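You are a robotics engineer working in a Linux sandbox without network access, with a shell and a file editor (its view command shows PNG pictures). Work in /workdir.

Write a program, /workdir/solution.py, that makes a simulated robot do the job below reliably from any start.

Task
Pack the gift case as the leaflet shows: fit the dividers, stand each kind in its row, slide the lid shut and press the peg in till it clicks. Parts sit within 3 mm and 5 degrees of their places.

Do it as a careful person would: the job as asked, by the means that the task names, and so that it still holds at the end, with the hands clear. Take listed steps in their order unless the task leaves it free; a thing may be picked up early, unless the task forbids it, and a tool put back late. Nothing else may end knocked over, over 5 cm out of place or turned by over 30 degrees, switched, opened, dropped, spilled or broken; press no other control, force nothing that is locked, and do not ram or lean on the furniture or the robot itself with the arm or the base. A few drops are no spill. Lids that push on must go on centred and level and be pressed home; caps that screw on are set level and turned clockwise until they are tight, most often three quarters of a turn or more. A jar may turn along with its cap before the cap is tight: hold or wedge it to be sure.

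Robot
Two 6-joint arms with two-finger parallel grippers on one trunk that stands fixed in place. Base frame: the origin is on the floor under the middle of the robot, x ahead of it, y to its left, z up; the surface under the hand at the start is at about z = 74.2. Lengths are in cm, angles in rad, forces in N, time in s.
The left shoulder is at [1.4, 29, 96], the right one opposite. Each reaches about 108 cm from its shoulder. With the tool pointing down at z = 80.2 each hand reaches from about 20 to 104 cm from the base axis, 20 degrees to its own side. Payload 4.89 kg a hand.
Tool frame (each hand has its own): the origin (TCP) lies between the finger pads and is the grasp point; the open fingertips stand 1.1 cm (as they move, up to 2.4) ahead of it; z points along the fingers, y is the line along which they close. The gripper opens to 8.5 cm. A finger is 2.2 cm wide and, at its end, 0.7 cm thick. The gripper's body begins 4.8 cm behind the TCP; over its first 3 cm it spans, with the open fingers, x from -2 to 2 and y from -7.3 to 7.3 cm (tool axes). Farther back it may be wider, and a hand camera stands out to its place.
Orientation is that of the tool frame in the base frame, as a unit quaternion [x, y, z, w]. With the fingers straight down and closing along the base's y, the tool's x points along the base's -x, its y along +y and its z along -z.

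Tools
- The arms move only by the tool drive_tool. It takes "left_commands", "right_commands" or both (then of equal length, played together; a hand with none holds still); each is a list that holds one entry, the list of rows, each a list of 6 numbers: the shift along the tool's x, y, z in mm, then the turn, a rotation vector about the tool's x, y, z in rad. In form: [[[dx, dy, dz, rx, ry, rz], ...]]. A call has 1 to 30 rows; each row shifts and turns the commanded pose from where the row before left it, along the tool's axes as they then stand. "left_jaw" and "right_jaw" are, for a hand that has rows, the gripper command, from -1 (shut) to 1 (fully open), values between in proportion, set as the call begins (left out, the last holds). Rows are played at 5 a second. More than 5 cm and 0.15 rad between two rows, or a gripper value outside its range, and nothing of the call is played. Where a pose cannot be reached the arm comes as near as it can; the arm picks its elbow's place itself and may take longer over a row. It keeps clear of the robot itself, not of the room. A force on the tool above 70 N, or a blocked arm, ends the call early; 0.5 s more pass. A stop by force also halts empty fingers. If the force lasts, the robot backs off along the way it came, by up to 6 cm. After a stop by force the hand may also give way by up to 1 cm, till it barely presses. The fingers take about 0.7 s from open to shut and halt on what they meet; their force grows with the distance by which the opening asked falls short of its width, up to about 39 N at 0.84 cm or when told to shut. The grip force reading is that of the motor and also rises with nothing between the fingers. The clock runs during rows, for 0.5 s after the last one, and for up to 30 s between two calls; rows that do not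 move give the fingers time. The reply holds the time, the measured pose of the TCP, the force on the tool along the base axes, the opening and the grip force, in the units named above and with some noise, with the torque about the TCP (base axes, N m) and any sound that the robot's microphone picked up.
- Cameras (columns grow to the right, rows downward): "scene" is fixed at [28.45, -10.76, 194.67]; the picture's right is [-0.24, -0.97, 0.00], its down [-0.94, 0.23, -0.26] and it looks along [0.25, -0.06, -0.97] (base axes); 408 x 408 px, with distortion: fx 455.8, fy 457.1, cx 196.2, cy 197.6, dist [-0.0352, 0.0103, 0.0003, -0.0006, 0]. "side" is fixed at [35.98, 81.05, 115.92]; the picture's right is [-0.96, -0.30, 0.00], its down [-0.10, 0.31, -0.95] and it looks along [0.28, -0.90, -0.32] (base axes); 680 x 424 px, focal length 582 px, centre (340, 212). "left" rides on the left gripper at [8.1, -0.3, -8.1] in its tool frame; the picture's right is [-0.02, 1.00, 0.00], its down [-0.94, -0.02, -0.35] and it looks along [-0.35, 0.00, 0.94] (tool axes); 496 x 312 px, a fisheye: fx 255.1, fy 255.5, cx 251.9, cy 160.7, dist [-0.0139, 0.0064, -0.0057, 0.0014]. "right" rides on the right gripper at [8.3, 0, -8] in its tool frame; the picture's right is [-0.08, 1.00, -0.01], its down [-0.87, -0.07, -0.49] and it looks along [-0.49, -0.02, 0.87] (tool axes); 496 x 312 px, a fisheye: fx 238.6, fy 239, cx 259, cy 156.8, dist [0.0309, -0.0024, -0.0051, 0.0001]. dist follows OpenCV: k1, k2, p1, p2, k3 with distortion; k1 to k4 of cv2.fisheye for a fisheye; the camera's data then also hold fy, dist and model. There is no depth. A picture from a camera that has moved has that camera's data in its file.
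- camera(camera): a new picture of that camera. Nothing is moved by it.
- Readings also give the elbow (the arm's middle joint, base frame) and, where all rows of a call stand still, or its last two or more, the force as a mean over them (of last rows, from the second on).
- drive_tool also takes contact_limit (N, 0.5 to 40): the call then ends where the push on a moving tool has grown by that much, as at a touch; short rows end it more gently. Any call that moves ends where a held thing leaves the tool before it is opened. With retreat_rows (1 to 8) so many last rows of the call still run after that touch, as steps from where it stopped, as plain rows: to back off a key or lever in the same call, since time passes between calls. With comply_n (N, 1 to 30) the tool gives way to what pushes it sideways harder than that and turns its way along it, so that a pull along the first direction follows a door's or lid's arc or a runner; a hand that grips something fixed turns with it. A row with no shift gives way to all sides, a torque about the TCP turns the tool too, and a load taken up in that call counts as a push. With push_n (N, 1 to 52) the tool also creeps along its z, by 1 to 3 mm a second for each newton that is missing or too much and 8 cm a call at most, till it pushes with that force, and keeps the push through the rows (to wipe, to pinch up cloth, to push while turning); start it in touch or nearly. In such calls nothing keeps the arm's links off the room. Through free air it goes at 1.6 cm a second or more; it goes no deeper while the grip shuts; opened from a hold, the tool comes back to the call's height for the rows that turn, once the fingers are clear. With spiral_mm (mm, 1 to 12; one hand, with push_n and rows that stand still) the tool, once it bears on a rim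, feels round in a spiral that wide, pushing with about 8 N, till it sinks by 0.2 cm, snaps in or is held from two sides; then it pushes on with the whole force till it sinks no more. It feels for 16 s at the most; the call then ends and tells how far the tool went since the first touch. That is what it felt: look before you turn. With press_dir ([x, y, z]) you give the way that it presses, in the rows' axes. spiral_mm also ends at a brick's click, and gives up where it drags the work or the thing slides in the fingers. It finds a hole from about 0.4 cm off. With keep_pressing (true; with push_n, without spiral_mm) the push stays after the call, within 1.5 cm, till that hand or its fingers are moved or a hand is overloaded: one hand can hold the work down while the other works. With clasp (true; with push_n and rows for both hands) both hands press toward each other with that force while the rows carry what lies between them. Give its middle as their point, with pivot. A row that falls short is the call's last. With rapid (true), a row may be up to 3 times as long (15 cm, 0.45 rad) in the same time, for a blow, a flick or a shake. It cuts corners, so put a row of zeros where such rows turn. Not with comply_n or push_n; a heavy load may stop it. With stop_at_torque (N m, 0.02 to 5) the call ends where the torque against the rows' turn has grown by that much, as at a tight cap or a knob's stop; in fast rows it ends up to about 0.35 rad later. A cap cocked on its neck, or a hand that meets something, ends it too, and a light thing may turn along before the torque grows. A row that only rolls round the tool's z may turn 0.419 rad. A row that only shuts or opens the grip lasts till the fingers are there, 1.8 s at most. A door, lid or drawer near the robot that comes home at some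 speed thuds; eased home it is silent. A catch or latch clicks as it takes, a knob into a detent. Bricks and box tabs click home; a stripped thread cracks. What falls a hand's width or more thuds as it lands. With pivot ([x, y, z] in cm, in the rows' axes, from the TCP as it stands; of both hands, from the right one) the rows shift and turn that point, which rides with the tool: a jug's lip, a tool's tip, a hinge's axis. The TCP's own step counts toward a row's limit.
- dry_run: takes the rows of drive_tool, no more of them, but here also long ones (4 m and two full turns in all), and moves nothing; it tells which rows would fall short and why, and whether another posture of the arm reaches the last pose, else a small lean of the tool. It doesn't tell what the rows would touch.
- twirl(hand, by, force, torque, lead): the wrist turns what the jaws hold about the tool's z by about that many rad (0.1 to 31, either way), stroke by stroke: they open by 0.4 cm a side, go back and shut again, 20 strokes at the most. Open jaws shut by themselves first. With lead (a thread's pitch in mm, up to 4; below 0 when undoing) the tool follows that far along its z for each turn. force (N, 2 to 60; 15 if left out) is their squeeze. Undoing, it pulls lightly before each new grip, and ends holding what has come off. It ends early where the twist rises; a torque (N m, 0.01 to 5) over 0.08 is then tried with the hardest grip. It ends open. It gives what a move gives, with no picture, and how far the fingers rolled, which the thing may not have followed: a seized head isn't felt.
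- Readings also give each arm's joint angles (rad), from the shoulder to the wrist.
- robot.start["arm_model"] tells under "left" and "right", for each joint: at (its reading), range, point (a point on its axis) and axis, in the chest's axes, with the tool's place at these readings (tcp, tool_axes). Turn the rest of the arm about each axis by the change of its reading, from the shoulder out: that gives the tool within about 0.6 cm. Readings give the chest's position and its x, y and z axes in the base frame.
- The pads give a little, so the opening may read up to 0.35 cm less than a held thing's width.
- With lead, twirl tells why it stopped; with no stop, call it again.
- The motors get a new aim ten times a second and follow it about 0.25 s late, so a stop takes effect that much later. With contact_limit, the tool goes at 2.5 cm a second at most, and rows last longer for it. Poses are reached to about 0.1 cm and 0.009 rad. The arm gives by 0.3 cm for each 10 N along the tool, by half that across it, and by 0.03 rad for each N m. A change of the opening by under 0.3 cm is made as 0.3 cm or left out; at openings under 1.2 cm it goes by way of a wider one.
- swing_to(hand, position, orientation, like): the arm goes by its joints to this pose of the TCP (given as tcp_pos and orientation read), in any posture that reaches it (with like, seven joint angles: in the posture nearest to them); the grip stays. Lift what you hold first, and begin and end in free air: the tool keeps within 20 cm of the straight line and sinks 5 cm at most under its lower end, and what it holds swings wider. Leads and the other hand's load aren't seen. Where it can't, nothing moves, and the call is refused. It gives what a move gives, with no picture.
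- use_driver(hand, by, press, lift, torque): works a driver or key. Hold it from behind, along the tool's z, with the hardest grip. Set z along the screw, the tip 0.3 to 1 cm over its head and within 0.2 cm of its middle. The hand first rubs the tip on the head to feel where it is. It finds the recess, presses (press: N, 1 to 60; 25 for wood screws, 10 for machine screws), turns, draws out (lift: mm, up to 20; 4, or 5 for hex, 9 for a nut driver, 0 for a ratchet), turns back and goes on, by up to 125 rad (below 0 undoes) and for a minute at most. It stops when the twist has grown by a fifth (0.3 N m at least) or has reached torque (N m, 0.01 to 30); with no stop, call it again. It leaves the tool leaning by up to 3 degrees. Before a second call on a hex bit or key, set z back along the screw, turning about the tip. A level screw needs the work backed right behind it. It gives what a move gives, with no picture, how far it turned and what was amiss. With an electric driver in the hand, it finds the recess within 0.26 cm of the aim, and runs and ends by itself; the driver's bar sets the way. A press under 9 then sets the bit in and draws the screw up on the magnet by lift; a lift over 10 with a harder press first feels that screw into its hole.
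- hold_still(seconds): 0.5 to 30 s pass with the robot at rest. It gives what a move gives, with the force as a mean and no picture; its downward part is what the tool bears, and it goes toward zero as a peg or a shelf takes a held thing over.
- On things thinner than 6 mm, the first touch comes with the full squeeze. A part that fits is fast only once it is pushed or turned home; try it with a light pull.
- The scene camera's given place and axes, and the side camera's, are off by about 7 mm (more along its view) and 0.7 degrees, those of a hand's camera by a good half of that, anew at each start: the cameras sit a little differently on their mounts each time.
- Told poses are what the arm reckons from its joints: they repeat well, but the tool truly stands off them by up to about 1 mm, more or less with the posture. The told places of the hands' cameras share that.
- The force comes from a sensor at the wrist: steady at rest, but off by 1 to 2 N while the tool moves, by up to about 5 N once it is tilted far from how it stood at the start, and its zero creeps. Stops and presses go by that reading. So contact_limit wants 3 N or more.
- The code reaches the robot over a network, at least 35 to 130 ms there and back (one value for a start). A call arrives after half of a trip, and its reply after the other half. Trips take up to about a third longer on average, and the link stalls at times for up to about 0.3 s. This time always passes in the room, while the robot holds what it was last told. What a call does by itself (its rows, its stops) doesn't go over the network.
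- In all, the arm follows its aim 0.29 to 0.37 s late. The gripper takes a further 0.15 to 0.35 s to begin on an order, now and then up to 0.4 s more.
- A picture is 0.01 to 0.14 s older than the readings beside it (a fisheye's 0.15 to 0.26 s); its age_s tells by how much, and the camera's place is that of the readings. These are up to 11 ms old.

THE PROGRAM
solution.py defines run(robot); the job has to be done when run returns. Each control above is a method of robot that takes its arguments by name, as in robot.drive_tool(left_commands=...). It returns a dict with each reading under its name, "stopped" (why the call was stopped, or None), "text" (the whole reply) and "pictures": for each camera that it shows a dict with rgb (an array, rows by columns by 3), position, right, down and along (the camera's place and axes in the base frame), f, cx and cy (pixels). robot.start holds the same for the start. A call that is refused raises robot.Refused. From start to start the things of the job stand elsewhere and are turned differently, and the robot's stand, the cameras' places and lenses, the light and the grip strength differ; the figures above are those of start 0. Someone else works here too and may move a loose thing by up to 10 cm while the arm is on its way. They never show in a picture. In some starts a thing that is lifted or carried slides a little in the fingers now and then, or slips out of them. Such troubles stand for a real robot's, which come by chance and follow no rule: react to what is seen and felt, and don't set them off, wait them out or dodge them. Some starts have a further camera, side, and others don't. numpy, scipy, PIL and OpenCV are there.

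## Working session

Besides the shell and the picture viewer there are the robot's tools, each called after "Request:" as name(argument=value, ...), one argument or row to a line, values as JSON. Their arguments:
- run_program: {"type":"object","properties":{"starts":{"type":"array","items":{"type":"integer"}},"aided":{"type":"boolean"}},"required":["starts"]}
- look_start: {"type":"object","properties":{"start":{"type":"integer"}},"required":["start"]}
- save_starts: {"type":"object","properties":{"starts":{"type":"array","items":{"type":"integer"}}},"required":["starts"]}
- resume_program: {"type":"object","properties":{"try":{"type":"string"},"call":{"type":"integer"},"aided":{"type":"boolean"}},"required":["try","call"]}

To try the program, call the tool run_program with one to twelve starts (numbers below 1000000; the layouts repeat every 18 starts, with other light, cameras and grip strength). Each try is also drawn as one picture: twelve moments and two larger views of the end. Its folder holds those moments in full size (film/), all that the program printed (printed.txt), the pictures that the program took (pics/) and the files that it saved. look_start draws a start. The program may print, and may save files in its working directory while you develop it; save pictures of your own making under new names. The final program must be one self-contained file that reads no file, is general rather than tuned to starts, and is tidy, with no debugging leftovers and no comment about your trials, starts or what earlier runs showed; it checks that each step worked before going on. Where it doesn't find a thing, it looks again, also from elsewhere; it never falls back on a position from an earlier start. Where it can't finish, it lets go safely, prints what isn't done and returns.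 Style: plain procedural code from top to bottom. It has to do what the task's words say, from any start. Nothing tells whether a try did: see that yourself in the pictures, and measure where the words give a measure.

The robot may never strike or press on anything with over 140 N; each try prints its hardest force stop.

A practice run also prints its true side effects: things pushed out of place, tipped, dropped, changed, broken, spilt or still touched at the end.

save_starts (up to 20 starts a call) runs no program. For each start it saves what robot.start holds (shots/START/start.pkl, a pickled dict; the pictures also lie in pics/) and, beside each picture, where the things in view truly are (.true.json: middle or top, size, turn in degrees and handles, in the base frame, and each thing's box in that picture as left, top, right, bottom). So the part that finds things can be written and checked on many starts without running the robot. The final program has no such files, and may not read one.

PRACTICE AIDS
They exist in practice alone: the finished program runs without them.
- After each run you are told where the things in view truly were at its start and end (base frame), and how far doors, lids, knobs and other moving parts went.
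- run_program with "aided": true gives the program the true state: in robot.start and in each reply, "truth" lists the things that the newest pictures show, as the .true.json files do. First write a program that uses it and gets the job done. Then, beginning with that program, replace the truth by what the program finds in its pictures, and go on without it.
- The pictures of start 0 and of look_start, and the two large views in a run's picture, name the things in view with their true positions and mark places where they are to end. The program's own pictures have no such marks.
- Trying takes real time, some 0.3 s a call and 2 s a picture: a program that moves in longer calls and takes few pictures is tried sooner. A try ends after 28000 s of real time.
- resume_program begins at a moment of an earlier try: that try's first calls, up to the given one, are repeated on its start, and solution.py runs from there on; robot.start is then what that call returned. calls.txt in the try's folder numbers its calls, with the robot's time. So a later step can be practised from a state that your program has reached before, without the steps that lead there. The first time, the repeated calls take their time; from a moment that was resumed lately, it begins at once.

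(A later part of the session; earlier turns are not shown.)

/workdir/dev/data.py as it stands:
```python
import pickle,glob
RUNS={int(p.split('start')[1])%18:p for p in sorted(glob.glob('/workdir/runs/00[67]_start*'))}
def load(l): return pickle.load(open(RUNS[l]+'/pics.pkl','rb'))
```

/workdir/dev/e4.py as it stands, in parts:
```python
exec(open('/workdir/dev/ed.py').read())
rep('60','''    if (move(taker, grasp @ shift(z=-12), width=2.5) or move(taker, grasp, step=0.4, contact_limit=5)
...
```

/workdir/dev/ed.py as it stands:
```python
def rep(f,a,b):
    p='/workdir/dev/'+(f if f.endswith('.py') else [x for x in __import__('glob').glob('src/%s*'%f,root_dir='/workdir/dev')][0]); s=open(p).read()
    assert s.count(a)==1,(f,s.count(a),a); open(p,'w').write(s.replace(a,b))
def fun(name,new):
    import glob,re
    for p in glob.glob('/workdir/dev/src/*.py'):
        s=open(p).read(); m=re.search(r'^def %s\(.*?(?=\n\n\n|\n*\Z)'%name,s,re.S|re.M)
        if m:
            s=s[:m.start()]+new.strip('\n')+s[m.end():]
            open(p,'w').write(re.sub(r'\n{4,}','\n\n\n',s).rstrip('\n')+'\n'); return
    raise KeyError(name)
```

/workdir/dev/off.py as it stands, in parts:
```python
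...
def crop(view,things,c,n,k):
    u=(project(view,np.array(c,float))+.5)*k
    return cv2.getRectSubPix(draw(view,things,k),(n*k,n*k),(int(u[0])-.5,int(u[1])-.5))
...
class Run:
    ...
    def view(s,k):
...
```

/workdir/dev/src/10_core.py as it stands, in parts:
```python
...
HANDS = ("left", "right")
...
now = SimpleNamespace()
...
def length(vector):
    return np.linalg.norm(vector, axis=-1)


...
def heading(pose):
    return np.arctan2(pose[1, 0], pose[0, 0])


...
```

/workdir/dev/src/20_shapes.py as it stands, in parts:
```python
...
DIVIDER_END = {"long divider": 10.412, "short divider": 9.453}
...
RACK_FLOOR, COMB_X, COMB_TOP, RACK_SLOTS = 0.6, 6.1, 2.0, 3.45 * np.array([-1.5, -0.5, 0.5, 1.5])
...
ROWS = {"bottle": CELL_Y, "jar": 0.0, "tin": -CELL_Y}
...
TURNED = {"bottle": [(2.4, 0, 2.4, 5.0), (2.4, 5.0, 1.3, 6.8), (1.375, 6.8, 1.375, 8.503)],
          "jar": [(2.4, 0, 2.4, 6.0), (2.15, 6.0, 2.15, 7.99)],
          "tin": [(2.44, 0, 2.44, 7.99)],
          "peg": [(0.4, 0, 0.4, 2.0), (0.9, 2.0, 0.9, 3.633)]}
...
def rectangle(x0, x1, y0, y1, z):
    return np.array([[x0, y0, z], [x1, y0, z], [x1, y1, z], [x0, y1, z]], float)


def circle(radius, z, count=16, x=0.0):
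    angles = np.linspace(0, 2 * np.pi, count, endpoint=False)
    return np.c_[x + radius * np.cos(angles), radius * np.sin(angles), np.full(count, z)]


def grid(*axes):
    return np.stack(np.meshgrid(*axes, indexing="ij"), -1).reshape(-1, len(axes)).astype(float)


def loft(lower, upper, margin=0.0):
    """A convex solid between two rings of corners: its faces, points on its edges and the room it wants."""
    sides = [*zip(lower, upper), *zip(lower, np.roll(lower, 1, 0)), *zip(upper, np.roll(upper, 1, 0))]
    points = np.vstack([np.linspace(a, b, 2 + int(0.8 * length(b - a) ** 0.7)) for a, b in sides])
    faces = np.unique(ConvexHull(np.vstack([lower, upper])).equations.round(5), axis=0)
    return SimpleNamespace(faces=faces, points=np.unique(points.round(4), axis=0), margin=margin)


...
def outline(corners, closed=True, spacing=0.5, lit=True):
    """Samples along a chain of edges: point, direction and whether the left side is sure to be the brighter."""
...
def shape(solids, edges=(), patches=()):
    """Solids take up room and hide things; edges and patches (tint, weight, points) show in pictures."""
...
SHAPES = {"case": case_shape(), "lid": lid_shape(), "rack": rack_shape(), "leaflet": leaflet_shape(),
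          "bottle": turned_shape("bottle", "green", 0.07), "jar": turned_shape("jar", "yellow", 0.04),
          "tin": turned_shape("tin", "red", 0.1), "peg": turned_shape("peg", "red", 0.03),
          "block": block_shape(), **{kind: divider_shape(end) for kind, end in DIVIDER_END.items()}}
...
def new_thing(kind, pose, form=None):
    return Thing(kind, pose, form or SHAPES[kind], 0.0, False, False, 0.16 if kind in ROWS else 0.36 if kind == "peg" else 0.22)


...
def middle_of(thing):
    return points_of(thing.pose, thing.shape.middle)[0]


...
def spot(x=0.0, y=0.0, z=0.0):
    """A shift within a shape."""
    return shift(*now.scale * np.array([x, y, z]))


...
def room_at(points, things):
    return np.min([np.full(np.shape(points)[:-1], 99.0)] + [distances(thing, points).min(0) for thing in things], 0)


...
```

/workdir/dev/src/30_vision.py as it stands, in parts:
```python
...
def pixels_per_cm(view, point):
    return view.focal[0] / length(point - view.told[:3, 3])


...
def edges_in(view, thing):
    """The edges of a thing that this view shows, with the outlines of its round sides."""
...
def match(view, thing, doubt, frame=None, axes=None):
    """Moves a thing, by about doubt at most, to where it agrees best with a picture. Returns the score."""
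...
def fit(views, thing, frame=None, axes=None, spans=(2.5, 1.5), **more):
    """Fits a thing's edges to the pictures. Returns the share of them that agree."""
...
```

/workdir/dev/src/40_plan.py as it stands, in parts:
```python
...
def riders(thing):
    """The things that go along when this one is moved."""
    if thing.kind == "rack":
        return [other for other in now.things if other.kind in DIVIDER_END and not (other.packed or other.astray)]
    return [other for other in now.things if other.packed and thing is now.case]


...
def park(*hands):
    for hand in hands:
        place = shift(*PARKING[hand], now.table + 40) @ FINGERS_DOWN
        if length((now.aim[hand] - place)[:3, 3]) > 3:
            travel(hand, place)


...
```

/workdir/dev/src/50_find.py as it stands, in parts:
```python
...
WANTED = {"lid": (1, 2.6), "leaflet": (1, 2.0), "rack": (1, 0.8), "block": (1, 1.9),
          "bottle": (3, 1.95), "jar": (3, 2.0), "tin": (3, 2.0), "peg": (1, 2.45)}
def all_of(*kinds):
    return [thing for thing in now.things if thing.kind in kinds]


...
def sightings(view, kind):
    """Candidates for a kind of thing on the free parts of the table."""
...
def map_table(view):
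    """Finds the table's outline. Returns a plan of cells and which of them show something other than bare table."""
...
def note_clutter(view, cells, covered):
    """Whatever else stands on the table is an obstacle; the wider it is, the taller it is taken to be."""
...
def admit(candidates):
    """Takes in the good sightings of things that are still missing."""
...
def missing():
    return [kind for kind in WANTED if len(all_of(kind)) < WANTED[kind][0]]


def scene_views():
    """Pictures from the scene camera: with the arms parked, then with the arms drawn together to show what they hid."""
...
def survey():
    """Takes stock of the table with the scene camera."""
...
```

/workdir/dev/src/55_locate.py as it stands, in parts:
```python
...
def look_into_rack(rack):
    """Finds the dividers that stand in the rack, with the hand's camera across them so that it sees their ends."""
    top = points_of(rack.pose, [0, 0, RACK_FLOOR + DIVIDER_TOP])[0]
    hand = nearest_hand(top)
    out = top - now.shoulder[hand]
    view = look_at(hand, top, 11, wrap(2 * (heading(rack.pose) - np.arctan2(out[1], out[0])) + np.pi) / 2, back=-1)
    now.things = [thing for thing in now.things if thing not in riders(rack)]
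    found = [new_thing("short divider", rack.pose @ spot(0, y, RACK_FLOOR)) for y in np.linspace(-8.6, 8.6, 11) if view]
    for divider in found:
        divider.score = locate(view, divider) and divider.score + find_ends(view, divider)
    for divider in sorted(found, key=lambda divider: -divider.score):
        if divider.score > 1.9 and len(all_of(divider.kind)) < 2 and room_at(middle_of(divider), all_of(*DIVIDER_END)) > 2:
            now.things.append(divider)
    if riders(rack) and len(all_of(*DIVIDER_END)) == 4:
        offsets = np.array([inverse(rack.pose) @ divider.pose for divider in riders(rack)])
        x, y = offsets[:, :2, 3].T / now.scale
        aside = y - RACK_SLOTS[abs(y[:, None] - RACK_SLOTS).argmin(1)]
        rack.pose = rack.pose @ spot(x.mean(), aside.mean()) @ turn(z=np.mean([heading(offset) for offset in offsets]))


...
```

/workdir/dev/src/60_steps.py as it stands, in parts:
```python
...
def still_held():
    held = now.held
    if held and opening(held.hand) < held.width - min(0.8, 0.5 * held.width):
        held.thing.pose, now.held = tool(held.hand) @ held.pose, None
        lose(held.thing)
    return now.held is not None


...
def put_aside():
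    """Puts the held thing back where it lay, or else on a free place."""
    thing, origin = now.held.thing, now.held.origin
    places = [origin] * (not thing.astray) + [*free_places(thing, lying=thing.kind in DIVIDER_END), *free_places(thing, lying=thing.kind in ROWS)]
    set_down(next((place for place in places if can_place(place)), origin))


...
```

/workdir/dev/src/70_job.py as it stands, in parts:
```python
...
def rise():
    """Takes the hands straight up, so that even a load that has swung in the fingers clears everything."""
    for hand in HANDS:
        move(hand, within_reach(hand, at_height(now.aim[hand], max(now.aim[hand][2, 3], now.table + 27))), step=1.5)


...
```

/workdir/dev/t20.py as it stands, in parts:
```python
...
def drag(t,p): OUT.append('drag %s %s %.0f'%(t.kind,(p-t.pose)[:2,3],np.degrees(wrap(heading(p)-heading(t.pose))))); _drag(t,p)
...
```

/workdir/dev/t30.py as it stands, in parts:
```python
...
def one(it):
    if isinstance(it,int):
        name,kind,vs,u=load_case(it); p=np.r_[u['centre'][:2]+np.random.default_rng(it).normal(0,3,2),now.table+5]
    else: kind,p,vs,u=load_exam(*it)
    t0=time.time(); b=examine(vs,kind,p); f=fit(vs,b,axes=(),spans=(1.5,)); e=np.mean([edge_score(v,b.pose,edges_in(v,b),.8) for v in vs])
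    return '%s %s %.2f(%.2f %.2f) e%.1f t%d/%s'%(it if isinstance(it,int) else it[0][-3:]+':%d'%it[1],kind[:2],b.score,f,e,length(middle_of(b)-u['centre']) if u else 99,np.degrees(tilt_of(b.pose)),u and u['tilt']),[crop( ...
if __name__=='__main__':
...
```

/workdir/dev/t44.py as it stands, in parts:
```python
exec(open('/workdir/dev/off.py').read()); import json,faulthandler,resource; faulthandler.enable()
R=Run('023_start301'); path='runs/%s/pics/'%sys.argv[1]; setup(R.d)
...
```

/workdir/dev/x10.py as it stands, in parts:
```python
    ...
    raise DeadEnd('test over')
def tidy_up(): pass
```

```bash
cd /workdir && cat > dev/t47.py <<'EOF'
exec(open('/workdir/dev/off.py').read())
BARE=shape(SHAPES['rack'].solids,[outline(rectangle(x-0.75,x+0.75,-6.35,6.35,COMB_TOP),lit=False) for x in (-COMB_X,COMB_X)]+[outline([(-7,y,RACK_FLOOR),(7,y,RACK_FLOOR)],False,lit=False) for y in (-6.4,6.4)],
   [("table",-1.0,grid(np.linspace(-6.5,6.5,7),np.linspace(-5.5,5.5,7),[RACK_FLOOR]))])
ims=[]
for run,ks in (('039_start409',range(43,66)),('039_start411',range(40,70))):
    R=Run(run); n=0
    for k in ks:
        if R.pics[k]['cam']=='scene': continue
        v=R.view(k); rk=all_of('rack')[0]; rk.shape=BARE; p0=rk.pose
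        if len(edges_in(v,rk))<110 or pixels_per_cm(v,middle_of(rk))<6.5 or n>=6: continue
        n+=1
        s=match(v,rk,3.0); f=fit([v],rk)
        print(run,k,'%.2f %.2f'%(s,f),p0[:2,3],rk.pose[:2,3],np.degrees(heading(rk.pose)).round(1))
        ims.append(crop(v,[rk],middle_of(rk),200,2))
cv2.imwrite('v/a.png',np.vstack([np.hstack((ims+[ims[0]*0]*4)[i:i+4]) for i in range(0,len(ims),4)]))
EOF
python3 dev/t47.py
```

```text
039_start409 43 0.54 0.72 [91.93 32.28] [92.09 32.29] 66.6
039_start409 45 0.56 0.55 [94.46 33.39] [91.95 32.31] 66.7
039_start409 49 0.63 0.77 [94.46 33.39] [91.99 32.36] 66.6
039_start409 50 0.58 0.81 [94.46 33.39] [91.81 32.41] 66.6
039_start409 51 0.53 0.63 [94.46 33.39] [91.98 32.28] 66.8
039_start409 52 0.52 0.69 [94.46 33.39] [91.   31.01] 66.7
039_start411 43 0.59 0.77 [87.51 18.36] [87.35 18.44] 70.2
039_start411 44 0.43 0.67 [87.42 18.33] [86.98 16.93] 70.4
039_start411 45 0.63 0.74 [87.42 18.33] [87.5  18.36] 70.4
039_start411 56 0.54 0.83 [87.42 18.33] [87.55 18.27] 70.1
039_start411 57 0.35 0.40 [87.42 18.33] [87.54 20.26] 70.3
039_start411 64 0.53 0.55 [87.42 18.33] [86.71 17.02] 70.2
```

View /workdir/v/a.png

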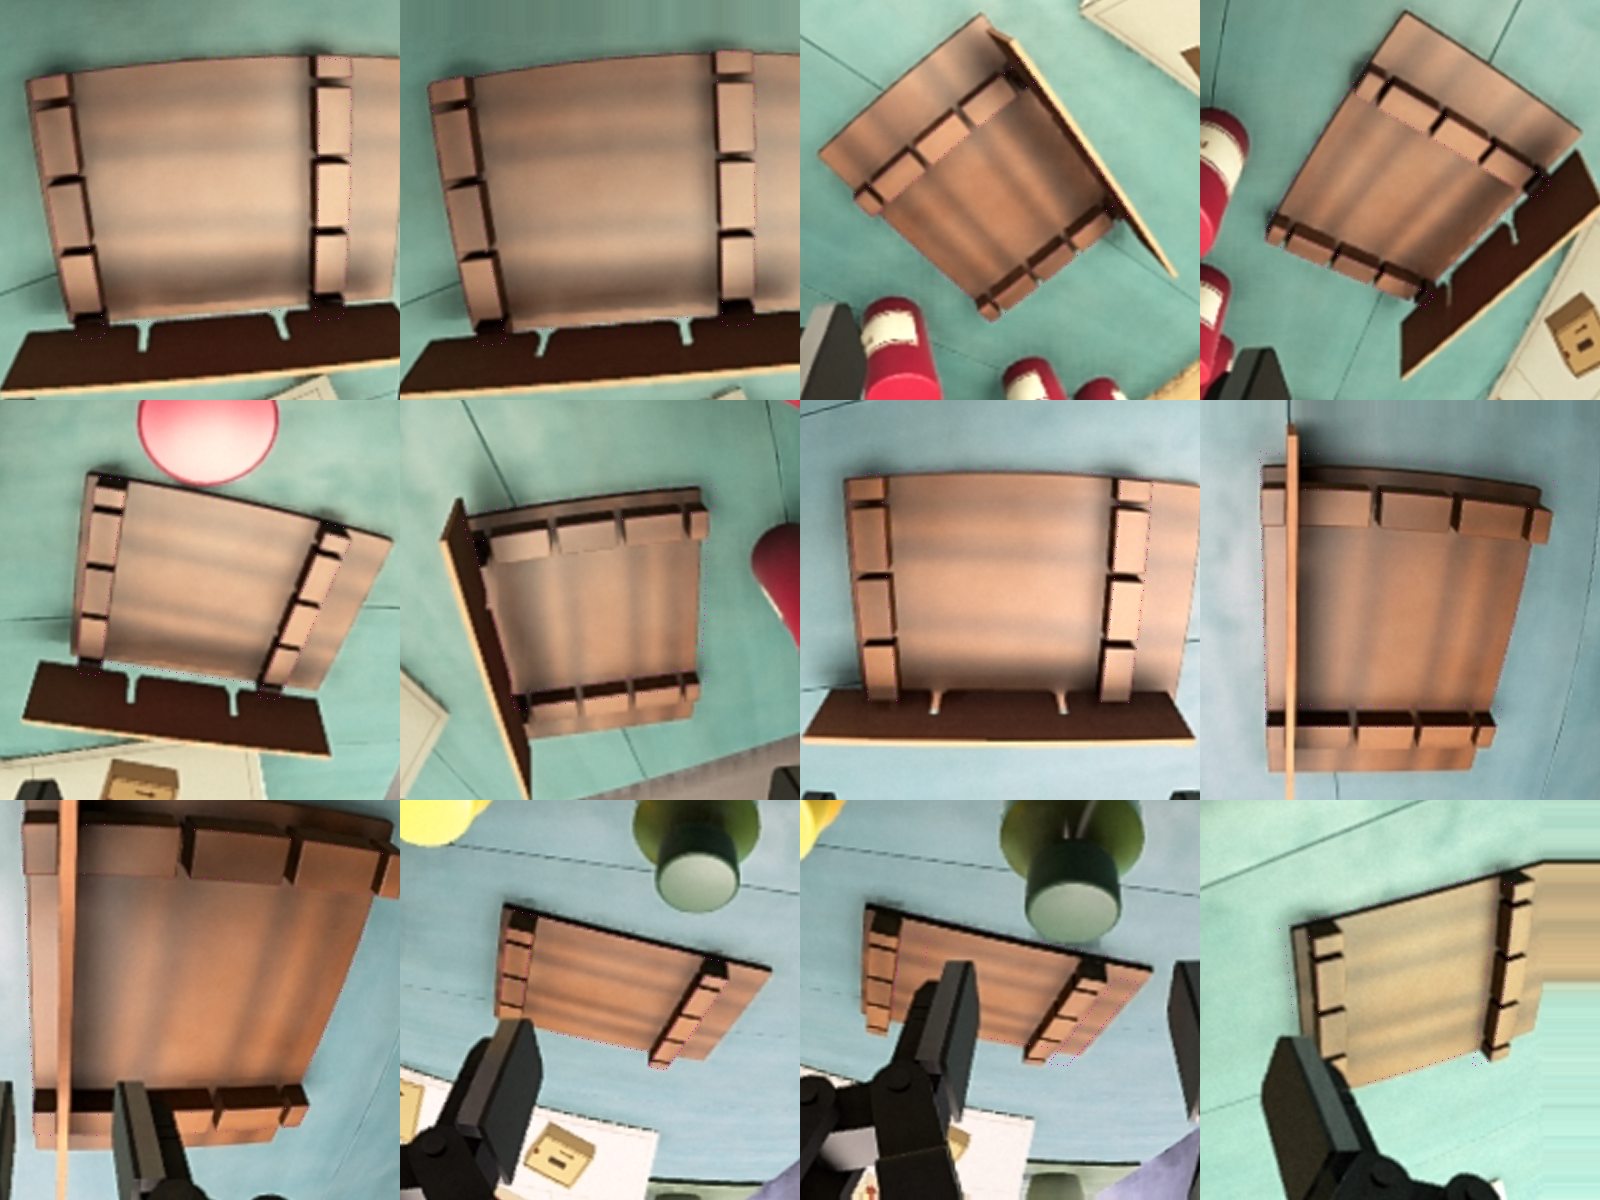

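```bash
cd /workdir && cat > /tmp/e.py <<'EOF'
exec(open('/workdir/dev/ed.py').read())
rep('55','''    if riders(rack) and len(all_of(*DIVIDER_END)) == 4:''','''    if len(riders(rack)) == 4 and not now.lost:''')
fun('admit','''def admit(candidates, margin):
    """Takes in the sightings of missing things whose score is good by a margin."""
    for thing in sorted(candidates, key=lambda thing: -thing.score):
        count, needed = WANTED[thing.kind]
        if thing.score > needed + margin and len(all_of(thing.kind)) < count and room_at(middle_of(thing), now.things) > 0.8:
            now.things.append(thing)
            if thing.kind == "rack":
                now.things += [new_thing("long divider", thing.pose @ spot(0, y, RACK_FLOOR)) for y in RACK_SLOTS]
            # A block that agrees poorly with its shape stands on its side, and is taller.
            if thing.kind == "block" and thing.score < 2.65:
                thing.shape = shape([loft(circle(3.0, 0), circle(3.0, 4.2))])
''')
fun('tidy_up','''def tidy_up():
    """Lets go of what is still held, puts the rack back if it was moved, and takes the hands clear."""
    for _ in range(4):
        try:
            rise()
            if still_held():
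                put_aside()
            home, now.rack_home = now.rack_home, None
            for rack in all_of("rack"):
                if home is not None and length((rack.pose - home)[:2, 3]) > 3.5:
                    drag(rack, home)
            return park(*HANDS)
        except (Trouble, now.robot.Refused) as trouble:
            print("While tidying up: %s." % trouble)
''')
EOF
python3 /tmp/e.py; grep -n "admit(" dev/src/*; cat dev/src/57_fallen.py; cat dev/t20.py
```

```text
dev/src/50_find.py:72:def admit(candidates, margin):
dev/src/50_find.py:105:            admit([thing for kind in kinds if kind in missing() for thing in sightings(view, kind)


# ---------------------------------------------------------------- things that have fallen

def height_map(point):
    """How high the known things reach round a point; gives a function of places."""
    cells = grid(np.arange(-30, 30, 0.4), np.arange(-30, 30, 0.4), np.arange(0, 14, 0.25)).reshape(150, 150, -1, 3)
    near = [thing for thing in now.things if length((middle_of(thing) - point)[:2]) < 25 + thing.shape.size and thing.kind != "clutter"]
    heights = np.float32([(row[..., 2] - 0.15).clip(0) * (room_at(row + [*point[:2], now.table], near) < 0.25) for row in cells]).max(-1)
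    return lambda places: now.table + sample(heights, ((places - point)[..., 1::-1] / 0.4).round() + 75)


def facing(view, poses):
    """The poses of round things, each spun so that its x points toward the camera."""
    x, y, _ = np.einsum("nij,ni->jn", poses[:, :3, :3], view.told[:3, 3] - poses[:, :3, 3])
    return poses @ nudged(np.eye(4), np.eye(4), (5,), np.arctan2(y, x)[:, None])


def colour_weights(views, kind, poses):
    """How much the colours in each picture count: a divider's face tells nothing when it is seen edge-on."""
    facing_camera = np.array([(unit(view.told[:3, 3] - poses[..., :3, 3]) * poses[..., :3, 1]).sum(-1) for view in views])
    weights = facing_camera ** 4 + 1e-6 if kind in DIVIDER_END else np.ones_like(facing_camera)
    return weights / weights.mean(0)


def likely_poses(views, kind, point, standing=False):
    """Throws a kind of thing down at random round a point and breeds the throws that agree best with the pictures."""
    form, heights, chance, count = (SHAPES if standing else FALLEN)[kind], height_map(point), now.chance, 60000
    low, high = form.points.min(0), form.points.max(0)
    skin = grid(*[np.linspace(a, b, 2 + int((b - a) / max(0.7, (high - low)[1] / 12))) for a, b in zip(low, high)])
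    skin = skin[abs(room_at(now.scale * skin, [new_thing(kind, np.eye(4))])) < 0.2] * [0.9, 0.9, 1]
    edges = np.vstack([form.edges] + [outline([(0.1 * r0, side * r0, z0), (0.1 * r1, side * r1, z1)], False, form.size / 30, False)
                                      for r0, z0, r1, z1 in TURNED.get(kind, []) for side in (-1, 1)])
    tips = chance.uniform(-np.pi, np.pi, (count, 3)) * ([1, 0.15, 0.15] if kind == "lid" else [1, 0.3, 1])
    tips[:, 1:] = np.where(chance.random((count, 2)) < 0.5, np.pi / 2 * (tips[:, 1:] / [9, np.pi / 2]).round(), tips[:, 1:])
    throws = np.c_[point + chance.normal(0, 5.5, (count, 3)), tips]
    for spread in (1.6, 1.3, 1.0, 0.7, 0.5, 0.3, 0.2):
        throws[:, 4:] *= not standing
        poses = np.tile(np.eye(4), (len(throws), 1, 1))
        poses[:, :3, 3], poses[:, :3, :3] = throws[:, :3], Rotation.from_euler("ZYX", throws[:, 3:]).as_matrix()
        poses = poses @ spot(*-form.middle)
        if spread > 0.6:
            skins = (points_of(part, skin) for part in np.array_split(poses, len(poses) // 700))
            rise = np.concatenate([(heights(points) - points[..., 2]).max(1) for points in skins])
            poses[:, 2, 3] += rise
            throws[:, 2] += rise
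        scores = 0
        for view, weight in zip(views, colour_weights(views, kind, poses)):
            parts = np.array_split(facing(view, poses) if kind in TURNED else poses, 20)
            probes, blur = chance.choice(edges, 40, replace=False), blur_for(0.6 * spread * pixels_per_cm(view, point))
            scores += np.concatenate([edge_score(view, part, probes, blur) for part in parts])
            scores += weight * np.concatenate([tint_score(view, part, form.patches) for part in parts])
        best = np.argsort(-scores)[:5000]
        # Only one is kept of those that lie alike, so that the first good throw doesn't crowd out the rest.
        niches = np.c_[throws[best, :3] / 2.5, 2 * abs(poses[best, :3, 0 if kind in DIVIDER_END else 2]), 1.5 * poses[best, 2, 2]]
        best = best[np.sort(np.unique(niches.round(), axis=0, return_index=True)[1])][:int(250 * spread)]
        throws = np.repeat(throws[best], 15000 // len(best), 0)
        throws += chance.normal(0, spread, throws.shape) * chance.random((len(throws), 1)) / [1, 1, 1, form.size, form.size, 3]
    return poses[best]


def can_rest(thing):
    """Whether a thing is borne by something, and neither sunk into the table nor into a known thing."""
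    points, middle = points_of(thing.pose, thing.shape.points), middle_of(thing)
    core, over_table = middle + 0.7 * (points - middle), points[:, 2].min() - now.table
    taken = (room_at(core, all_of("case", "lid", *TURNED)) < -0.15) | (room_at(core, all_of(*DIVIDER_END)) < 0.15)
    return taken.mean() < 0.3 and over_table > -0.8 and min(over_table, room_at(points, now.things).min()) < 1.5


def appraised(views, thing, axes, bonus=0.0):
    """Fits a thing to the pictures and scores it; a pose that is mostly hidden counts little."""
    form, share = thing.shape, fit(views, thing, axes=axes, spans=(4, 2.5, 1.5))
    shown = [(view, edges_in(view, thing), patches_in(view, thing) if form is FALLEN[thing.kind] else []) for view in views]
    looks = np.mean([edge_score(view, thing.pose, edges, 0.8) + weight * tint_score(view, thing.pose, patches)
                     for (view, edges, patches), weight in zip(shown, colour_weights(views, thing.kind, thing.pose))])
    in_sight = np.mean([len(edges) for _, edges, _ in shown]) / len(form.edges)
    thing.score = (bonus + share + looks) * ramp(in_sight, 0, 0.27) * can_rest(thing)
    return thing


def ground_under(pose):
    return now.table + FLOOR * now.scale * in_case(pose)


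def squared_up(thing):
    """The pose in which a thing would rest squarely on the ground, if it is near such a pose."""
    up = max([*thing.pose[:3, :3].T, *-thing.pose[:3, :3].T], key=lambda axis: axis[2])
    pivot = shift(*middle_of(thing) + up * np.ptp(heights_of(thing, thing.pose)) / 2.5)
    pose = pivot @ turn(*swing(up, [0, 0, 1])) @ inverse(pivot) @ thing.pose
    gap = heights_of(thing, pose).min() - ground_under(pose)
    return [shift(z=-gap) @ pose] if up[2] > 0.95 and abs(gap) < 1.5 else []


def best_of(things):
    return max(things, key=lambda thing: thing.score)


def examine(views, kind, point, hints=()):
    """The likeliest sighting, in any attitude, of a kind of thing round a point."""
    form = FALLEN[kind]
    flips = [np.eye(4), spot(*form.middle) @ (turn(z=np.pi) if kind == "lid" else turn(x=np.pi)) @ spot(*-form.middle)]
    trials = [appraised(views, new_thing(kind, pose @ flip, form), range(6))
              for pose in [*hints, *likely_poses(views, kind, point)[:6]] for flip in flips]
    trials += [appraised(views, new_thing(kind, pose, form), ON_TABLE, 0.08)
               for trial in sorted(trials, key=lambda trial: -trial.score)[:4] for pose in squared_up(trial)]
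    if kind in DIVIDER_END:
        # One that stands on its edge shows as a ridge; its outline then tells which way up it is.
        ridge = best_of(appraised(views, new_thing(kind, pose), STANDING) for pose in likely_poses(views, kind, point, standing=True)[:4])
        trials.append(best_of(appraised(views, new_thing(kind, ridge.pose @ flip, form), STANDING) for flip in flips))
        trials[-1].score = ridge.score - 0.25
    form, axes, bonus = (SEATED[kind], (), 0.3) if kind in DIVIDER_END else (form, ON_TABLE, 0.08)
    trials += [appraised(views, new_thing(kind, now.case.pose @ seat, form), axes, bonus) for seat in seats(kind)]
    return best_of(trials)


def views_around(point, distance):
    """Pictures of a point from all round; into the case they have to look steeply."""
    views, slant = [], 0 if in_case(shift(*point[:2], now.table)) else 0.3
    for hand in sorted(free_hands(point), key=lambda hand: length(point - now.shoulder[hand])):
        for farther in (distance, distance + 7):
            if len(views) < 3:
                views += [view for yaw in (-2.4, -1.2, 0, 1.2, 2.4)
                          if (view := look_at(hand, point, farther, yaw, back=0.45 * farther - 4, slant=slant))]
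    return views


def likely_places(near):
    """Where a lost thing may lie: where it was last, where the scene camera shows something unknown, then all over."""
    park(*HANDS)
    view, before = take("scene"), all_of("clutter")
    now.things = [thing for thing in now.things if thing not in before]
    note_clutter(view, *map_table(view))
    unknown = sorted((thing.pose[:3, 3] for thing in all_of("clutter")), key=lambda point: length(point - near))
    sweep = grid(range(35, 105, 15), range(-75, 76, 15), [now.table])
    points = [near, *(point for point in unknown if room_at(point, before) > 1), now.case.pose[:3, 3], *unknown,
              *sorted(sweep[inside_table(sweep) > -2], key=lambda point: length(point - near))]
    return [np.r_[point[:2], now.table + 4] for index, point in enumerate(points)
            if all(length((point - earlier)[:2]) > 3 for earlier in points[:index])]


def sighting(kind, point):
    """Looks for a kind of thing round a point; what is seen counts once a closer look bears it out."""
    views = views_around(point, 20)
    if len(views) < 2 or (first := examine(views, kind, point)).score < 1.0:
        return None
    views = views_around(middle_of(first), 8 + first.shape.size)
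    if len(views) < 2 or (thing := examine(views, kind, middle_of(first), [first.pose])).score < max(1.0, 2.25 - first.score):
        return None
    return thing


def hunt(kind, near):
    """Looks for a lost thing with the hands' cameras, and takes note of how it lies."""
    thing = next((thing for point in likely_places(near) if (thing := sighting(kind, point))), None)
    if thing is None:
        raise DeadEnd("no %s is to be found" % kind)
    thing.pose = shift(z=max(0, ground_under(thing.pose) - heights_of(thing, thing.pose).min())) @ thing.pose
    thing.packed, thing.astray = in_case(thing.pose), sits_off(thing)
    if kind in ROWS and tilt_of(thing.pose) < 0.001:
        thing.shape = SHAPES[kind]
    now.things = [other for other in now.things if other.kind != "clutter" or room_at(other.pose[:3, 3], [thing]) > 4] + [thing]
    now.lost = None
    survey()
# offline rehearsal of the job logic with the motions stubbed out; N or N+1000*k (randomised)
exec(open('/workdir/dev/off.py').read()); W=pickle.load(open('dev/worlds.pkl','rb'))
def parking_place(h): return shift(*PARKING[h],now.table+40)@FINGERS_DOWN
def world(n):
    d=W[n]; setup(d); vars(now).update(d['state']); now.things=[new_thing(*t) for t in d['things'] if t[0] not in (*ROWS,*DIVIDER_END)]; now.case=all_of('case')[0]
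    for k in list(ROWS)+list(DIVIDER_END):
        for t in tru(d,k): now.things.append(new_thing(k,shift(*t['centre'][:2],now.table+(RACK_FLOOR*now.scale if k in DIVIDER_END else 0))@turn(z=np.radians(t['yaw']))))
    now.aim={h:parking_place(h) for h in HANDS}
survey=look_into_case=find_dividers=rise=park=travel=close_on=set_opening=lambda *a,**k:None
def fetch(t,g): plan_for(t,g); now.h=t
def set_down(p): OUT.append('relay %s %s->%s'%(now.h.kind,now.h.pose[:2,3].round(),p[:2,3].round())); now.h.pose=p
_drag=drag
def move(h,*g,**k): now.last=g[-1]
def tool(h): return getattr(now,'last',parking_place(h) if hasattr(now,'table') else np.eye(4))
def drag(t,p): OUT.append('drag %s %s %.0f'%(t.kind,(p-t.pose)[:2,3],np.degrees(wrap(heading(p)-heading(t.pose))))); _drag(t,p)
def hunt(k,p): raise Trouble('no '+k)
def rehearse():
    try:
        for kind in ORDER:
            for seat in seats(kind):
                arrange_case(); take_up(kind,now.case.pose@seat); t=now.h; t.pose=now.case.pose@seat; t.packed=True
        tidy_up()
    except Trouble as e: OUT.append('FAIL %s'%e)
if __name__=='__main__':
  for l in map(int,sys.argv[1:]):
    world(l%1000); OUT=[]; t0=time.time()
    if l>=1000:
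        rg=np.random.default_rng(l)
        for t in all_of('peg'): m=shift(*middle_of(t)); t.pose=m@turn(z=rg.uniform(0,6.3))@inverse(m)@t.pose
    rehearse(); print(l%1000%18,l,'; '.join(OUT),'%.0fs'%(time.time()-t0),flush=True)
```

```bash
cd /workdir && cat > /tmp/e.py <<'EOF'
exec(open('/workdir/dev/ed.py').read())
fun('survey','''def survey():
    """Takes stock of the table with the scene camera; doubtful goods count only if a second look shows no better ones."""
    seen = []
    for look, view in enumerate(scene_views()):
        now.things = [thing for thing in now.things if look and thing.kind != "clutter" or thing.packed or thing.astray
                      or thing.kind in ("case", "rack", *DIVIDER_END) or now.held and now.held.thing is thing]
        cells, covered = map_table(view)
        for kinds in (["lid"], ["leaflet"], ["rack"], [*ROWS, "block"], ["peg"]):
            seen += [thing for kind in kinds if kind in missing() for thing in sightings(view, kind)
                     if sum(ghost.kind == kind and length(middle_of(ghost) - middle_of(thing)) < 1.5 for ghost in now.ruled_out) < 2]
            admit([thing for thing in seen if thing.kind in kinds], 0.25 if kinds[0] in TURNED and not look else 0)
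        note_clutter(view, cells, covered)
        if not missing():
            break
''')
EOF
python3 /tmp/e.py; cat dev/src/40_plan.py
```

```text
# ---------------------------------------------------------------- planning

ORDER = ("long divider", "short divider", "bottle", "jar", "tin", "lid", "peg")
APPROACH = 3.3
LID_TRAVEL = 23.6


def crowding(points, margins, things, least=0.1):
    """A cost for each set of points that grows as they near the things, the table or the wall, and is infinite on touch."""
    points = points.astype(np.float32)
    gaps = [(points[..., 2] - margins).min(1) - now.table + 0.1, now.wall[2] - (points[..., :2] @ now.wall[:2] + margins).max(1)]
    for thing in things:
        corners = points_of(thing.pose, thing.shape.points)
        low, high = corners.min(0) - 2.5, corners.max(0) + 2.5
        which, index = np.nonzero(points[..., 2] < high[2] + margins)
        near, spare = points[which, index], margins[index]
        close = ((near[:, :2] > low[:2] - spare[:, None]) & (near[:, :2] < high[:2] + spare[:, None])).all(1)
        if close.any():
            for solid, gap in zip(thing.shape.solids, distances(thing, near[close])):
                gaps.append(np.full(len(points), 9.0))
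                np.minimum.at(gaps[-1], which[close], gap - spare[close] - solid.margin)
    return np.where(np.min(gaps, 0) > least, (2.5 * ramp(np.array(gaps), 1.2, 0) ** 3).sum(0), np.inf)


def hand_crowding(hand, poses, width, things, load=(), **limit):
    """The crowding of gripper, wrist and forearm, and of any points that ride with the tool."""
    form, arm = gripper_shape(round(float(width), 1)), posture(hand, poses)
    carried = np.vstack([form.points, np.reshape(load, (-1, 3))])
    joints = np.stack([arm.wrist, arm.knuckle, arm.forearm_end, (2 * arm.forearm_end + arm.elbow) / 3], 1)
    return crowding(np.concatenate([points_of(poses, carried / now.scale), joints], 1),
                    np.r_[form.margins, np.zeros(len(load)), np.full(4, 7.0)], things, **limit)


def pinches(face, width, depth, pitches, offsets=(0,), awkward=0.0):
    """Grips that reach a depth past a face (z out of it, y across the jaws): tool pose, width and awkwardness."""
    grips = []
    for pitch, offset in grid(sorted({*pitches, *np.negative(pitches)}), offsets):
        pad = face @ shift(z=1.1 * (np.cos(pitch) + 0.7 * np.sin(abs(pitch))) - depth * now.scale) @ turn(y=pitch)
        grips.append((pad @ FINGERS_DOWN @ shift(offset, 0, 1.1 - tip_ahead(width * now.scale)), width * now.scale,
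                      awkward + abs(pitch) + pitch ** 2 + 1.5 * offset ** 2))
    return grips


def corner_grip(height, width, pitch, yaw):
    """Only a corner of the pads can reach a peg that lies on the table, if the hand is to stand it up."""
    beyond, width = 0.9 * now.scale - 0.2, width * now.scale
    corner = shift(-beyond, 0, height * now.scale - beyond / np.tan(2 * pitch)) @ turn(y=pitch)
    return corner @ shift(1.1 * np.sign(np.cos(pitch))) @ turn(z=yaw) @ FINGERS_DOWN @ shift(z=-tip_ahead(width)), width, 0.0


def usual_grips(kind):
    grips = []
    if kind in ROWS:
        radius, top = TURNED[kind][-1][2:]
        for depth, awkward in {"bottle": [(1.5, 0)], "jar": [(1.25, 0)], "tin": [(1.9, 0), (1.5, 0.2), (1.2, 0.6)]}[kind]:
            grips += pinches(spot(z=top), 2 * radius, depth, (0, 0.14), (-0.65, -0.35, 0, 0.35, 0.65), awkward)
            grips += pinches(spot(z=top), 2 * radius, depth, (0.3, 0.55, 0.8), awkward=awkward)
    elif kind in DIVIDER_END:
        grips += pinches(spot(-1.0, 0, DIVIDER_TOP), 0.3, 2.4, (0, 0.2, 0.4))
    elif kind == "lid":
        for yaw in (0, np.pi):
            grips += pinches(spot(z=HANDLE_TOP) @ turn(z=yaw), 2.0, 1.8, (0, 0.25, 0.5, 0.75))
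            if 2 * HANDLE_X * now.scale < FULL_OPENING - 0.4:
                grips += pinches(spot(z=HANDLE_TOP) @ turn(z=yaw + np.pi / 2), 2 * HANDLE_X, 1.7, (0.3, 0.55, 0.8), awkward=2.0)
    elif kind == "case":
        for yaw in (0, np.pi):
            grips += pinches(spot((CLOSED_END - INNER_X) / 2, 0, RIM) @ turn(z=yaw + np.pi / 2), 1.17, 3.2, (0, 0.3, 0.6))
            for y in (-1, 1):
                grips += pinches(spot(0, y * (INNER_Y + OUTER_Y) / 2, RIM) @ turn(z=yaw), 1.17, 3.2, (0, 0.3, 0.6))
    elif kind == "rack":
        for x, y, yaw in grid([-COMB_X, COMB_X], [-3.45, 0, 3.45], [-np.pi / 2, np.pi / 2]):
            grips += pinches(spot(x, y, COMB_TOP) @ turn(z=yaw), 1.6, 0.95, (0, 0.25, 0.5))
    else:
        grips += [corner_grip(2.85, 1.8, pitch, yaw) for pitch, yaw in [(0.55, np.pi), (0.7, np.pi), (0.87, 0), (1.02, 0)]]
        # These grips only serve to move the peg to a better place.
        for yaw in (0, np.pi):
            side = turn(y=np.pi / 2) @ turn(z=yaw)
            grips += pinches(spot(0.9, 0, 2.7) @ side, 1.8, 1.6, (0, 0.4))
            grips += pinches(spot(0.9, 0, 0.55) @ side, 0.8, 1.6, (0,), awkward=2.0)
            grips += pinches(spot(0.9, 0, 1.817) @ side @ turn(z=np.pi / 2), 3.633, 1.6, (0,), awkward=1.0)
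    return grips


def rescue_grips(kind):
    """Further grips for things that have fallen."""
    grips = []
    for yaw in (0, np.pi):
        if kind in ROWS:
            radius, _, _, shoulder = TURNED[kind][0]
            grips += pinches(turn(y=np.pi) @ turn(z=yaw), 2 * radius, 2.0, (0, 0.4, 0.8), awkward=1.0)
            for z in (1.6, 3.6, shoulder - 1.0):
                grips += pinches(spot(radius, 0, z) @ turn(y=np.pi / 2) @ turn(z=yaw), 2 * radius, 3.5, (0, 0.4, 0.7), awkward=0.5)
        elif kind in DIVIDER_END:
            side = np.cos(yaw)
            grips += pinches(spot(side * DIVIDER_END[kind], 0, DIVIDER_TOP / 2) @ turn(y=side * np.pi / 2), 0.3, 3.0, (0, 0.4, 0.8), awkward=2.0)
            for x in (-7.5, -5.3, 1.0, 5.3, 7.5):
                grips += pinches(spot(x, 0, DIVIDER_TOP * (side > 0)) @ turn(y=yaw), 0.3, 2.4, (0, 0.45), awkward=0.25 * abs(x))
                face = spot(x, -0.15 * side, DIVIDER_TOP / 2) @ turn(x=side * np.pi / 2)
                grips += pinches(face, DIVIDER_TOP, 1.2, (0, 0.5), awkward=2.0 + 0.2 * abs(abs(x) - 5.3))
                # With these, the fingertips just reach the lower edge of a divider that lies flat or aslant.
                for slant in np.linspace(-0.48, 0.48, 9):
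                    sine, cosine = abs(np.sin(slant)), np.cos(slant)
                    grips += pinches(face @ spot(z=-0.15) @ turn(x=slant), DIVIDER_TOP * cosine + 0.3 * sine,
                                     (DIVIDER_TOP / 2 - 0.7) * sine + 0.1, (0,), awkward=3.0 + 0.2 * abs(abs(x) - 5.3) + 3 * sine)
        elif kind == "peg":
            grips.append(corner_grip(0.35, 0.8, 0.75 * np.pi, yaw))
    return grips


def holds_for(thing):
    """Ways to hold a thing: the tool's poses on it (grips by spins), and each grip's width and awkwardness."""
    grips, widths, awkward = map(np.array, zip(*usual_grips(thing.kind), *(rescue_grips(thing.kind) if thing.astray else [])))
    return spins_of(thing.kind) @ grips[:, None], widths, awkward


def spins_of(kind):
    """The turns about a thing's own axis that leave it as it was."""
    count = 72 if kind in TURNED else 2 if kind in DIVIDER_END else 1
    return np.array([turn(z=angle) for angle in np.arange(count) * 2 * np.pi / count])


def efforts(hand, thing, pose, holds, widths, slack=0.4, ignored=()):
    """What it costs to take a thing from a pose, or put it there, with each hold, the jaws open by slack."""
    way, things = way_out(thing, pose), [other for other in others(thing) if other not in ignored]
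    tools = way[:, None, None] @ holds
    arm = posture(hand, tools)
    spare, roll = arm.spare.min(0), abs(arm.roll).max(0)
    turning = abs(arm.yaw[0] - posture(hand, now.aim[hand]).yaw)
    cost = 1.5 / (1 + abs(spare)) + 0.05 * roll ** 2 + 0.12 * turning + 2 * ramp(roll, 2.6, 3.0)
    cant = abs(tools[0, ..., 2, 1])
    cost += 2 * cant
    cost[(spare < 0.4) | (cant > (0.85 if thing.astray else 0.05)) | (tools[0, ..., 2, 2] > -0.45)] = np.inf
    for stage in tools[way[:, 2, 3] < way[0, 2, 3] + 1]:
        for width in np.unique(widths):
            chosen = np.isfinite(cost) & (widths == width)[:, None]
            wide = min(width + slack, FULL_OPENING)
            if chosen.any():
                opened = stage[chosen] @ shift(z=tip_ahead(width) - tip_ahead(wide))
                cost[chosen] += in_parts(lambda part: hand_crowding(hand, part, wide, things), opened, 500)
    return cost


def in_case(pose):
    x, y, z = apply(inverse(now.case.pose), pose[:3, 3]) / now.scale
    return CLOSED_END < x < OPEN_END and abs(y) < OUTER_Y and z < GROOVE + PLATE


def way_out(thing, pose):
    """The poses that a thing passes as it leaves this one, or, read backward, as it gets there."""
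    if thing.kind in ("case", "rack"):
        motion = np.r_[(thing.pose - pose)[:2, 3], wrap(heading(thing.pose) - heading(pose))]
        count = 2 + int(length(motion * [0.5, 0.5, 8]))
        return nudged(pose, shift(*pose[:3, 3]), ON_TABLE, np.linspace(0 * motion, motion, count))
    if not in_case(pose) or thing.kind == "peg":
        return np.array([pose, shift(z=APPROACH) @ pose])
    if thing.kind == "lid":
        return np.array([pose, pose @ spot(LID_TRAVEL / 2), pose @ spot(LID_TRAVEL), pose @ spot(LID_TRAVEL, 0, 3)])
    return np.array([pose, shift(z=now.table + RIM * now.scale + 2 - heights_of(thing, pose).min()) @ pose])


def hands_at(thing, pose):
    """The hands that can take a thing from this pose, or put it there."""
    holds, widths, _ = holds_for(thing)
    return [hand for hand in HANDS if np.isfinite(efforts(hand, thing, pose, holds, widths)).any()]


def best_plan(thing, goal, start=None, hands=HANDS):
    """The easiest way for one hand to take a thing to a goal in one grip, or None. Without a goal, just to pick it up."""
    start = thing.pose if start is None else start
    holds, widths, awkward = holds_for(thing)
    slacks, plans = (0.4, 0.7, 1.4, 2.4), []
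    for hand in hands:
        places = np.zeros(holds.shape[:2]) if goal is None else efforts(hand, thing, goal, holds, widths, ignored=riders(thing))
        if np.isfinite(places).any():
            picks = np.array([efforts(hand, thing, start, holds, widths, slack) + 0.8 / slack for slack in slacks])
            # Nothing may be in the way of the fingers as they close.
            picks[np.isinf(picks.cumsum(0))] = np.inf
            costs = awkward + picks.min((0, 2)) + places.min(1)
            grip = np.argmin(costs)
            slack, spin = np.unravel_index(np.argmin(picks[:, grip]), picks[:, grip].shape)
            plans.append(SimpleNamespace(cost=costs[grip], hand=hand, width=widths[grip], hold=holds[grip, spin],
                                         wide=min(widths[grip] + slacks[slack], FULL_OPENING),
                                         spin=holds[grip, np.argmin(places[grip])] @ inverse(holds[grip, spin])))
    return min((plan for plan in plans if np.isfinite(plan.cost)), key=lambda plan: plan.cost, default=None)


def riders(thing):
    """The things that go along when this one is moved."""
    if thing.kind == "rack":
        return [other for other in now.things if other.kind in DIVIDER_END and not (other.packed or other.astray)]
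    return [other for other in now.things if other.packed and thing is now.case]


def note_moved(thing, pose):
    for other in riders(thing):
        other.pose = pose @ inverse(thing.pose) @ other.pose
    thing.pose = pose


def resting_pose(kind, lying=False):
    """How a kind of thing rests on a surface through the origin."""
    if kind == "peg" or lying and kind in ROWS:
        return spot(z=max(TURNED[kind])[0]) @ turn(y=np.pi / 2 + PEG_TAPER * (kind == "peg")) @ spot(*-SHAPES[kind].middle)
    return spot(z=0.15) @ turn(x=np.pi / 2) if lying and kind in DIVIDER_END else np.eye(4)


def floor_room(thing, poses, things):
    """How much room a thing has to the given things and to the table's edge in each of many poses."""
    cells = grid(np.arange(0, 140, 0.5), np.arange(-100, 100, 0.5), [now.table + 0.5]).reshape(280, 400, 3)
    room = np.float32(np.minimum(room_at(cells, things), inside_table(cells)))
    low, high = thing.shape.points.min(0), thing.shape.points.max(0)
    broad = thing.kind in ("case", "rack", "lid")
    footprint = grid(*np.linspace(low[:2], high[:2], 12).T, [0]) if broad else thing.shape.points[::3]
    least = in_parts(lambda part: sample(room, 2 * points_of(part, footprint)[..., 1::-1] + [200, 0]).min(-1), poses.reshape(-1, 4, 4), 2000)
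    return least.reshape(poses.shape[:-2])


def free_places(thing, keep_clear=(), lying=False):
    """Poses on the bare table with room for a thing, the handiest for both arms first."""
    yaws = [0] if thing.kind in ROWS and not lying else np.arange(0, 6.2, np.pi / 6)
    poses = nudged(shift(z=now.table) @ resting_pose(thing.kind, lying), np.eye(4), ON_TABLE,
                   grid(np.arange(35, 100, 2.5), np.arange(-70, 70, 2.5), yaws))
    room = floor_room(thing, poses, others(thing) + list(keep_clear))
    reach = np.max([length(poses[:, :2, 3] - now.shoulder[hand][:2]) for hand in HANDS], 0)
    cost = np.maximum(reach, 80) + 0.15 * length(poses[:, :3, 3] - thing.pose[:3, 3]) - 3 * np.minimum(room, 5)
    cost -= 0.5 * np.minimum(inside_table(poses[:, :3, 3]), 14)
    return poses[room > 1.5][np.argsort(cost[room > 1.5])][:125 * len(yaws)]


def drag_places(thing):
    """Poses to which the case or the rack can be dragged, those that take the least work first."""
    steps = np.arange(-20, 21, 2.5)
    motions = grid(steps, steps, np.linspace(-1.8, 1.8, 19) if thing is now.case else [0])
    ways = np.array([nudged(thing.pose, shift(*thing.pose[:3, 3]), ON_TABLE, part * motions) for part in np.linspace(0, 1, 7)])
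    fixed = [other for other in others(thing) if other.kind not in TURNED and other not in riders(thing)]
    room = floor_room(thing, ways, fixed)
    free = (room[1:] > np.minimum(room[0], 1.2)).all(0)
    work = length(motions * [1, 1, 12])
    for other in now.things:
        if other.kind in TURNED and not other.packed:
            work[free] += 8 * (floor_room(thing, ways[1:, free], [other]).min(0) < 1)
    return ways[-1, free][np.argsort(work[free])]


def seats(kind):
    """The places of a kind of thing in the case."""
    if kind == "long divider":
        return [spot(0, y, FLOOR) for y in (-CELL_Y / 2, CELL_Y / 2)]
    if kind == "short divider":
        return [spot(x, 0, FLOOR) @ turn(z=np.pi / 2) for x in (-CELL_X / 2, CELL_X / 2)]
    if kind in ROWS:
        return [spot(x, ROWS[kind], FLOOR) for x in (-CELL_X, CELL_X, 0)]
    return [spot(HOLE_X - LID_HOLE_X, 0, GROOVE) if kind == "lid" else spot(HOLE_X, 0, PEG_SET)]


def miss_of(thing, seat):
    """How far, on average, the points of a thing are from where they would be on a seat; heights count less."""
    points = thing.shape.points * ([0, 0, 1] if thing.kind in TURNED else 1)
    misses = points_of(thing.pose, points) - points_of(now.case.pose @ seat @ spins_of(thing.kind), points)
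    return length(misses * [1, 1, 0.3]).mean(1).min()


def sits_off(thing, grace=0.0):
    return min(miss_of(thing, seat) for seat in seats(thing.kind)) > thing.leeway + grace


def nearest_hand(point):
    return min(HANDS, key=lambda hand: length(point - now.shoulder[hand]))


def hands_near(point):
    return [hand for hand in HANDS if hand == nearest_hand(point) or length(point - now.shoulder[hand]) < 90]


def workable(pose, strict=False):
    """Whether all that is still to be packed can get to its seat with the case at this pose; if strict, the lid in one grip."""
    case, things, tall = now.case, now.things, all_of("leaflet", "clutter")
    # Dividers and lid are hard to pass from one hand to the other.
    sources = {"lid": loose("lid"), **dict.fromkeys(DIVIDER_END, all_of("rack"))}
    parts = [new_thing(kind, pose @ seat) for kind in ORDER for seat in seats(kind)]
    now.case, lid = new_thing("case", pose), parts[-2]
    now.things = [now.case, *tall]
    possible = (room_at(points_of(way_out(lid, lid.pose), lid.shape.points), tall).min() > 1
                and all(best_plan(source, lid.pose) for source in sources["lid"] * strict))
    for index in sorted(range(sum(thing.packed and not thing.astray for thing in things), len(parts)), key=lambda k: (parts[k].kind in ROWS, -k)):
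        part, now.things = parts[index], [now.case, *tall, *parts[:index]]
        possible = possible and any(all(hand in hands_near(middle_of(source)) for source in sources.get(part.kind, []))
                                    for hand in hands_at(part, part.pose))
    now.case, now.things = case, things
    return possible


# ---------------------------------------------------------------- getting about

def travel(hand, goal, width=None):
    """Up, across over everything and down to the goal; the last part feels its way."""
    held = now.held if now.held and now.held.hand == hand else None
    load = points_of(held.pose, held.thing.shape.points) if held else np.zeros((0, 3))
    things = others(held.thing if held else None)
    wide = max(opening(hand), width or 0)
    carried = np.vstack([gripper_shape(round(min(opening(hand), wide if width is None else width), 1)).points, load])
    tops = [heights_of(thing, thing.pose).max() for thing in things if thing.astray]
    safe = max([now.table + RIM * now.scale, *tops]) + (3.5 if held else 2.2)

    def raised(pose, more=0.0, nearer=0.0, off_wall=0.0):
        inward = nearer * unit((now.shoulder[hand] - pose[:3, 3])[:2]) - off_wall * now.wall[:2]
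        return within_reach(hand, shift(*inward, max(0, safe + more - apply(pose, carried)[:, 2].min())) @ pose)

    start, routes = now.aim[hand], []
    for detour in [(0, 0, 0), (2, 0, 0), (2, 6, 0), (4, 14, 0), (9, 22, 0), (2, 0, 12), (4, 6, 25)]:
        route = [raised(start), raised(start, *detour), raised(goal, *detour), raised(goal)]
        poses = np.array([pose for a, b in zip(route, route[1:]) for pose in between(hand, a, b, 4.5)])
        cost = np.minimum(hand_crowding(hand, poses, min(wide, FULL_OPENING), things, load), 20)
        routes.append((cost.sum() + 100 * (~reaches(hand, poses, 0.15)).sum() + 0.1 * sum(detour), route))
    route = min(routes, key=lambda route: route[0])[1]
    stopped = move(hand, route[0]) or move(hand, *route[1:], width=width) or move(hand, goal, step=1.0, contact_limit=7)
    if stopped or length((tool(hand) - goal)[:3, 3]) > 2:
        raise Trouble("the %s hand was held up on its way" % hand)


def park(*hands):
    for hand in hands:
        place = shift(*PARKING[hand], now.table + 40) @ FINGERS_DOWN
        if length((now.aim[hand] - place)[:3, 3]) > 3:
            travel(hand, place)


def look_at(hand, point, distance, yaw=None, lean=0.0, aside=0.0, back=2.0, slant=0.0):
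    """A picture of a point from an empty hand that stands a distance off it, or None if it can't stand there.

    The yaw counts from the direction in which the arm reaches out; left out, it stays about as it is.
    The hand leans toward the shoulder, and slants toward the side that its camera is on.
    """
    out = point - now.shoulder[hand]
    bearing = np.arctan2(out[1], out[0])
    if yaw is None:
        yaw = np.clip(wrap(heading(now.aim[hand] @ FINGERS_DOWN) - bearing), -2.2, 2.2)
    pose = shift(*point) @ turn(z=bearing) @ turn(y=-lean) @ turn(z=yaw) @ turn(y=-slant) @ FINGERS_DOWN
    pose = within_reach(hand, pose @ shift(back, aside, -distance), point)
    if not reaches(hand, pose) or np.isinf(hand_crowding(hand, pose[None], FULL_OPENING, now.things, least=1.0)):
        return None
    park(OTHER[hand])
    travel(hand, pose, FULL_OPENING)
    return take(hand)


def free_hands(point):
    """The hands that hold nothing, the one that is nearer to a point first."""
    return sorted((hand for hand in HANDS if not (now.held and now.held.hand == hand)),
                  key=lambda hand: length(now.aim[hand][:3, 3] - point))
```

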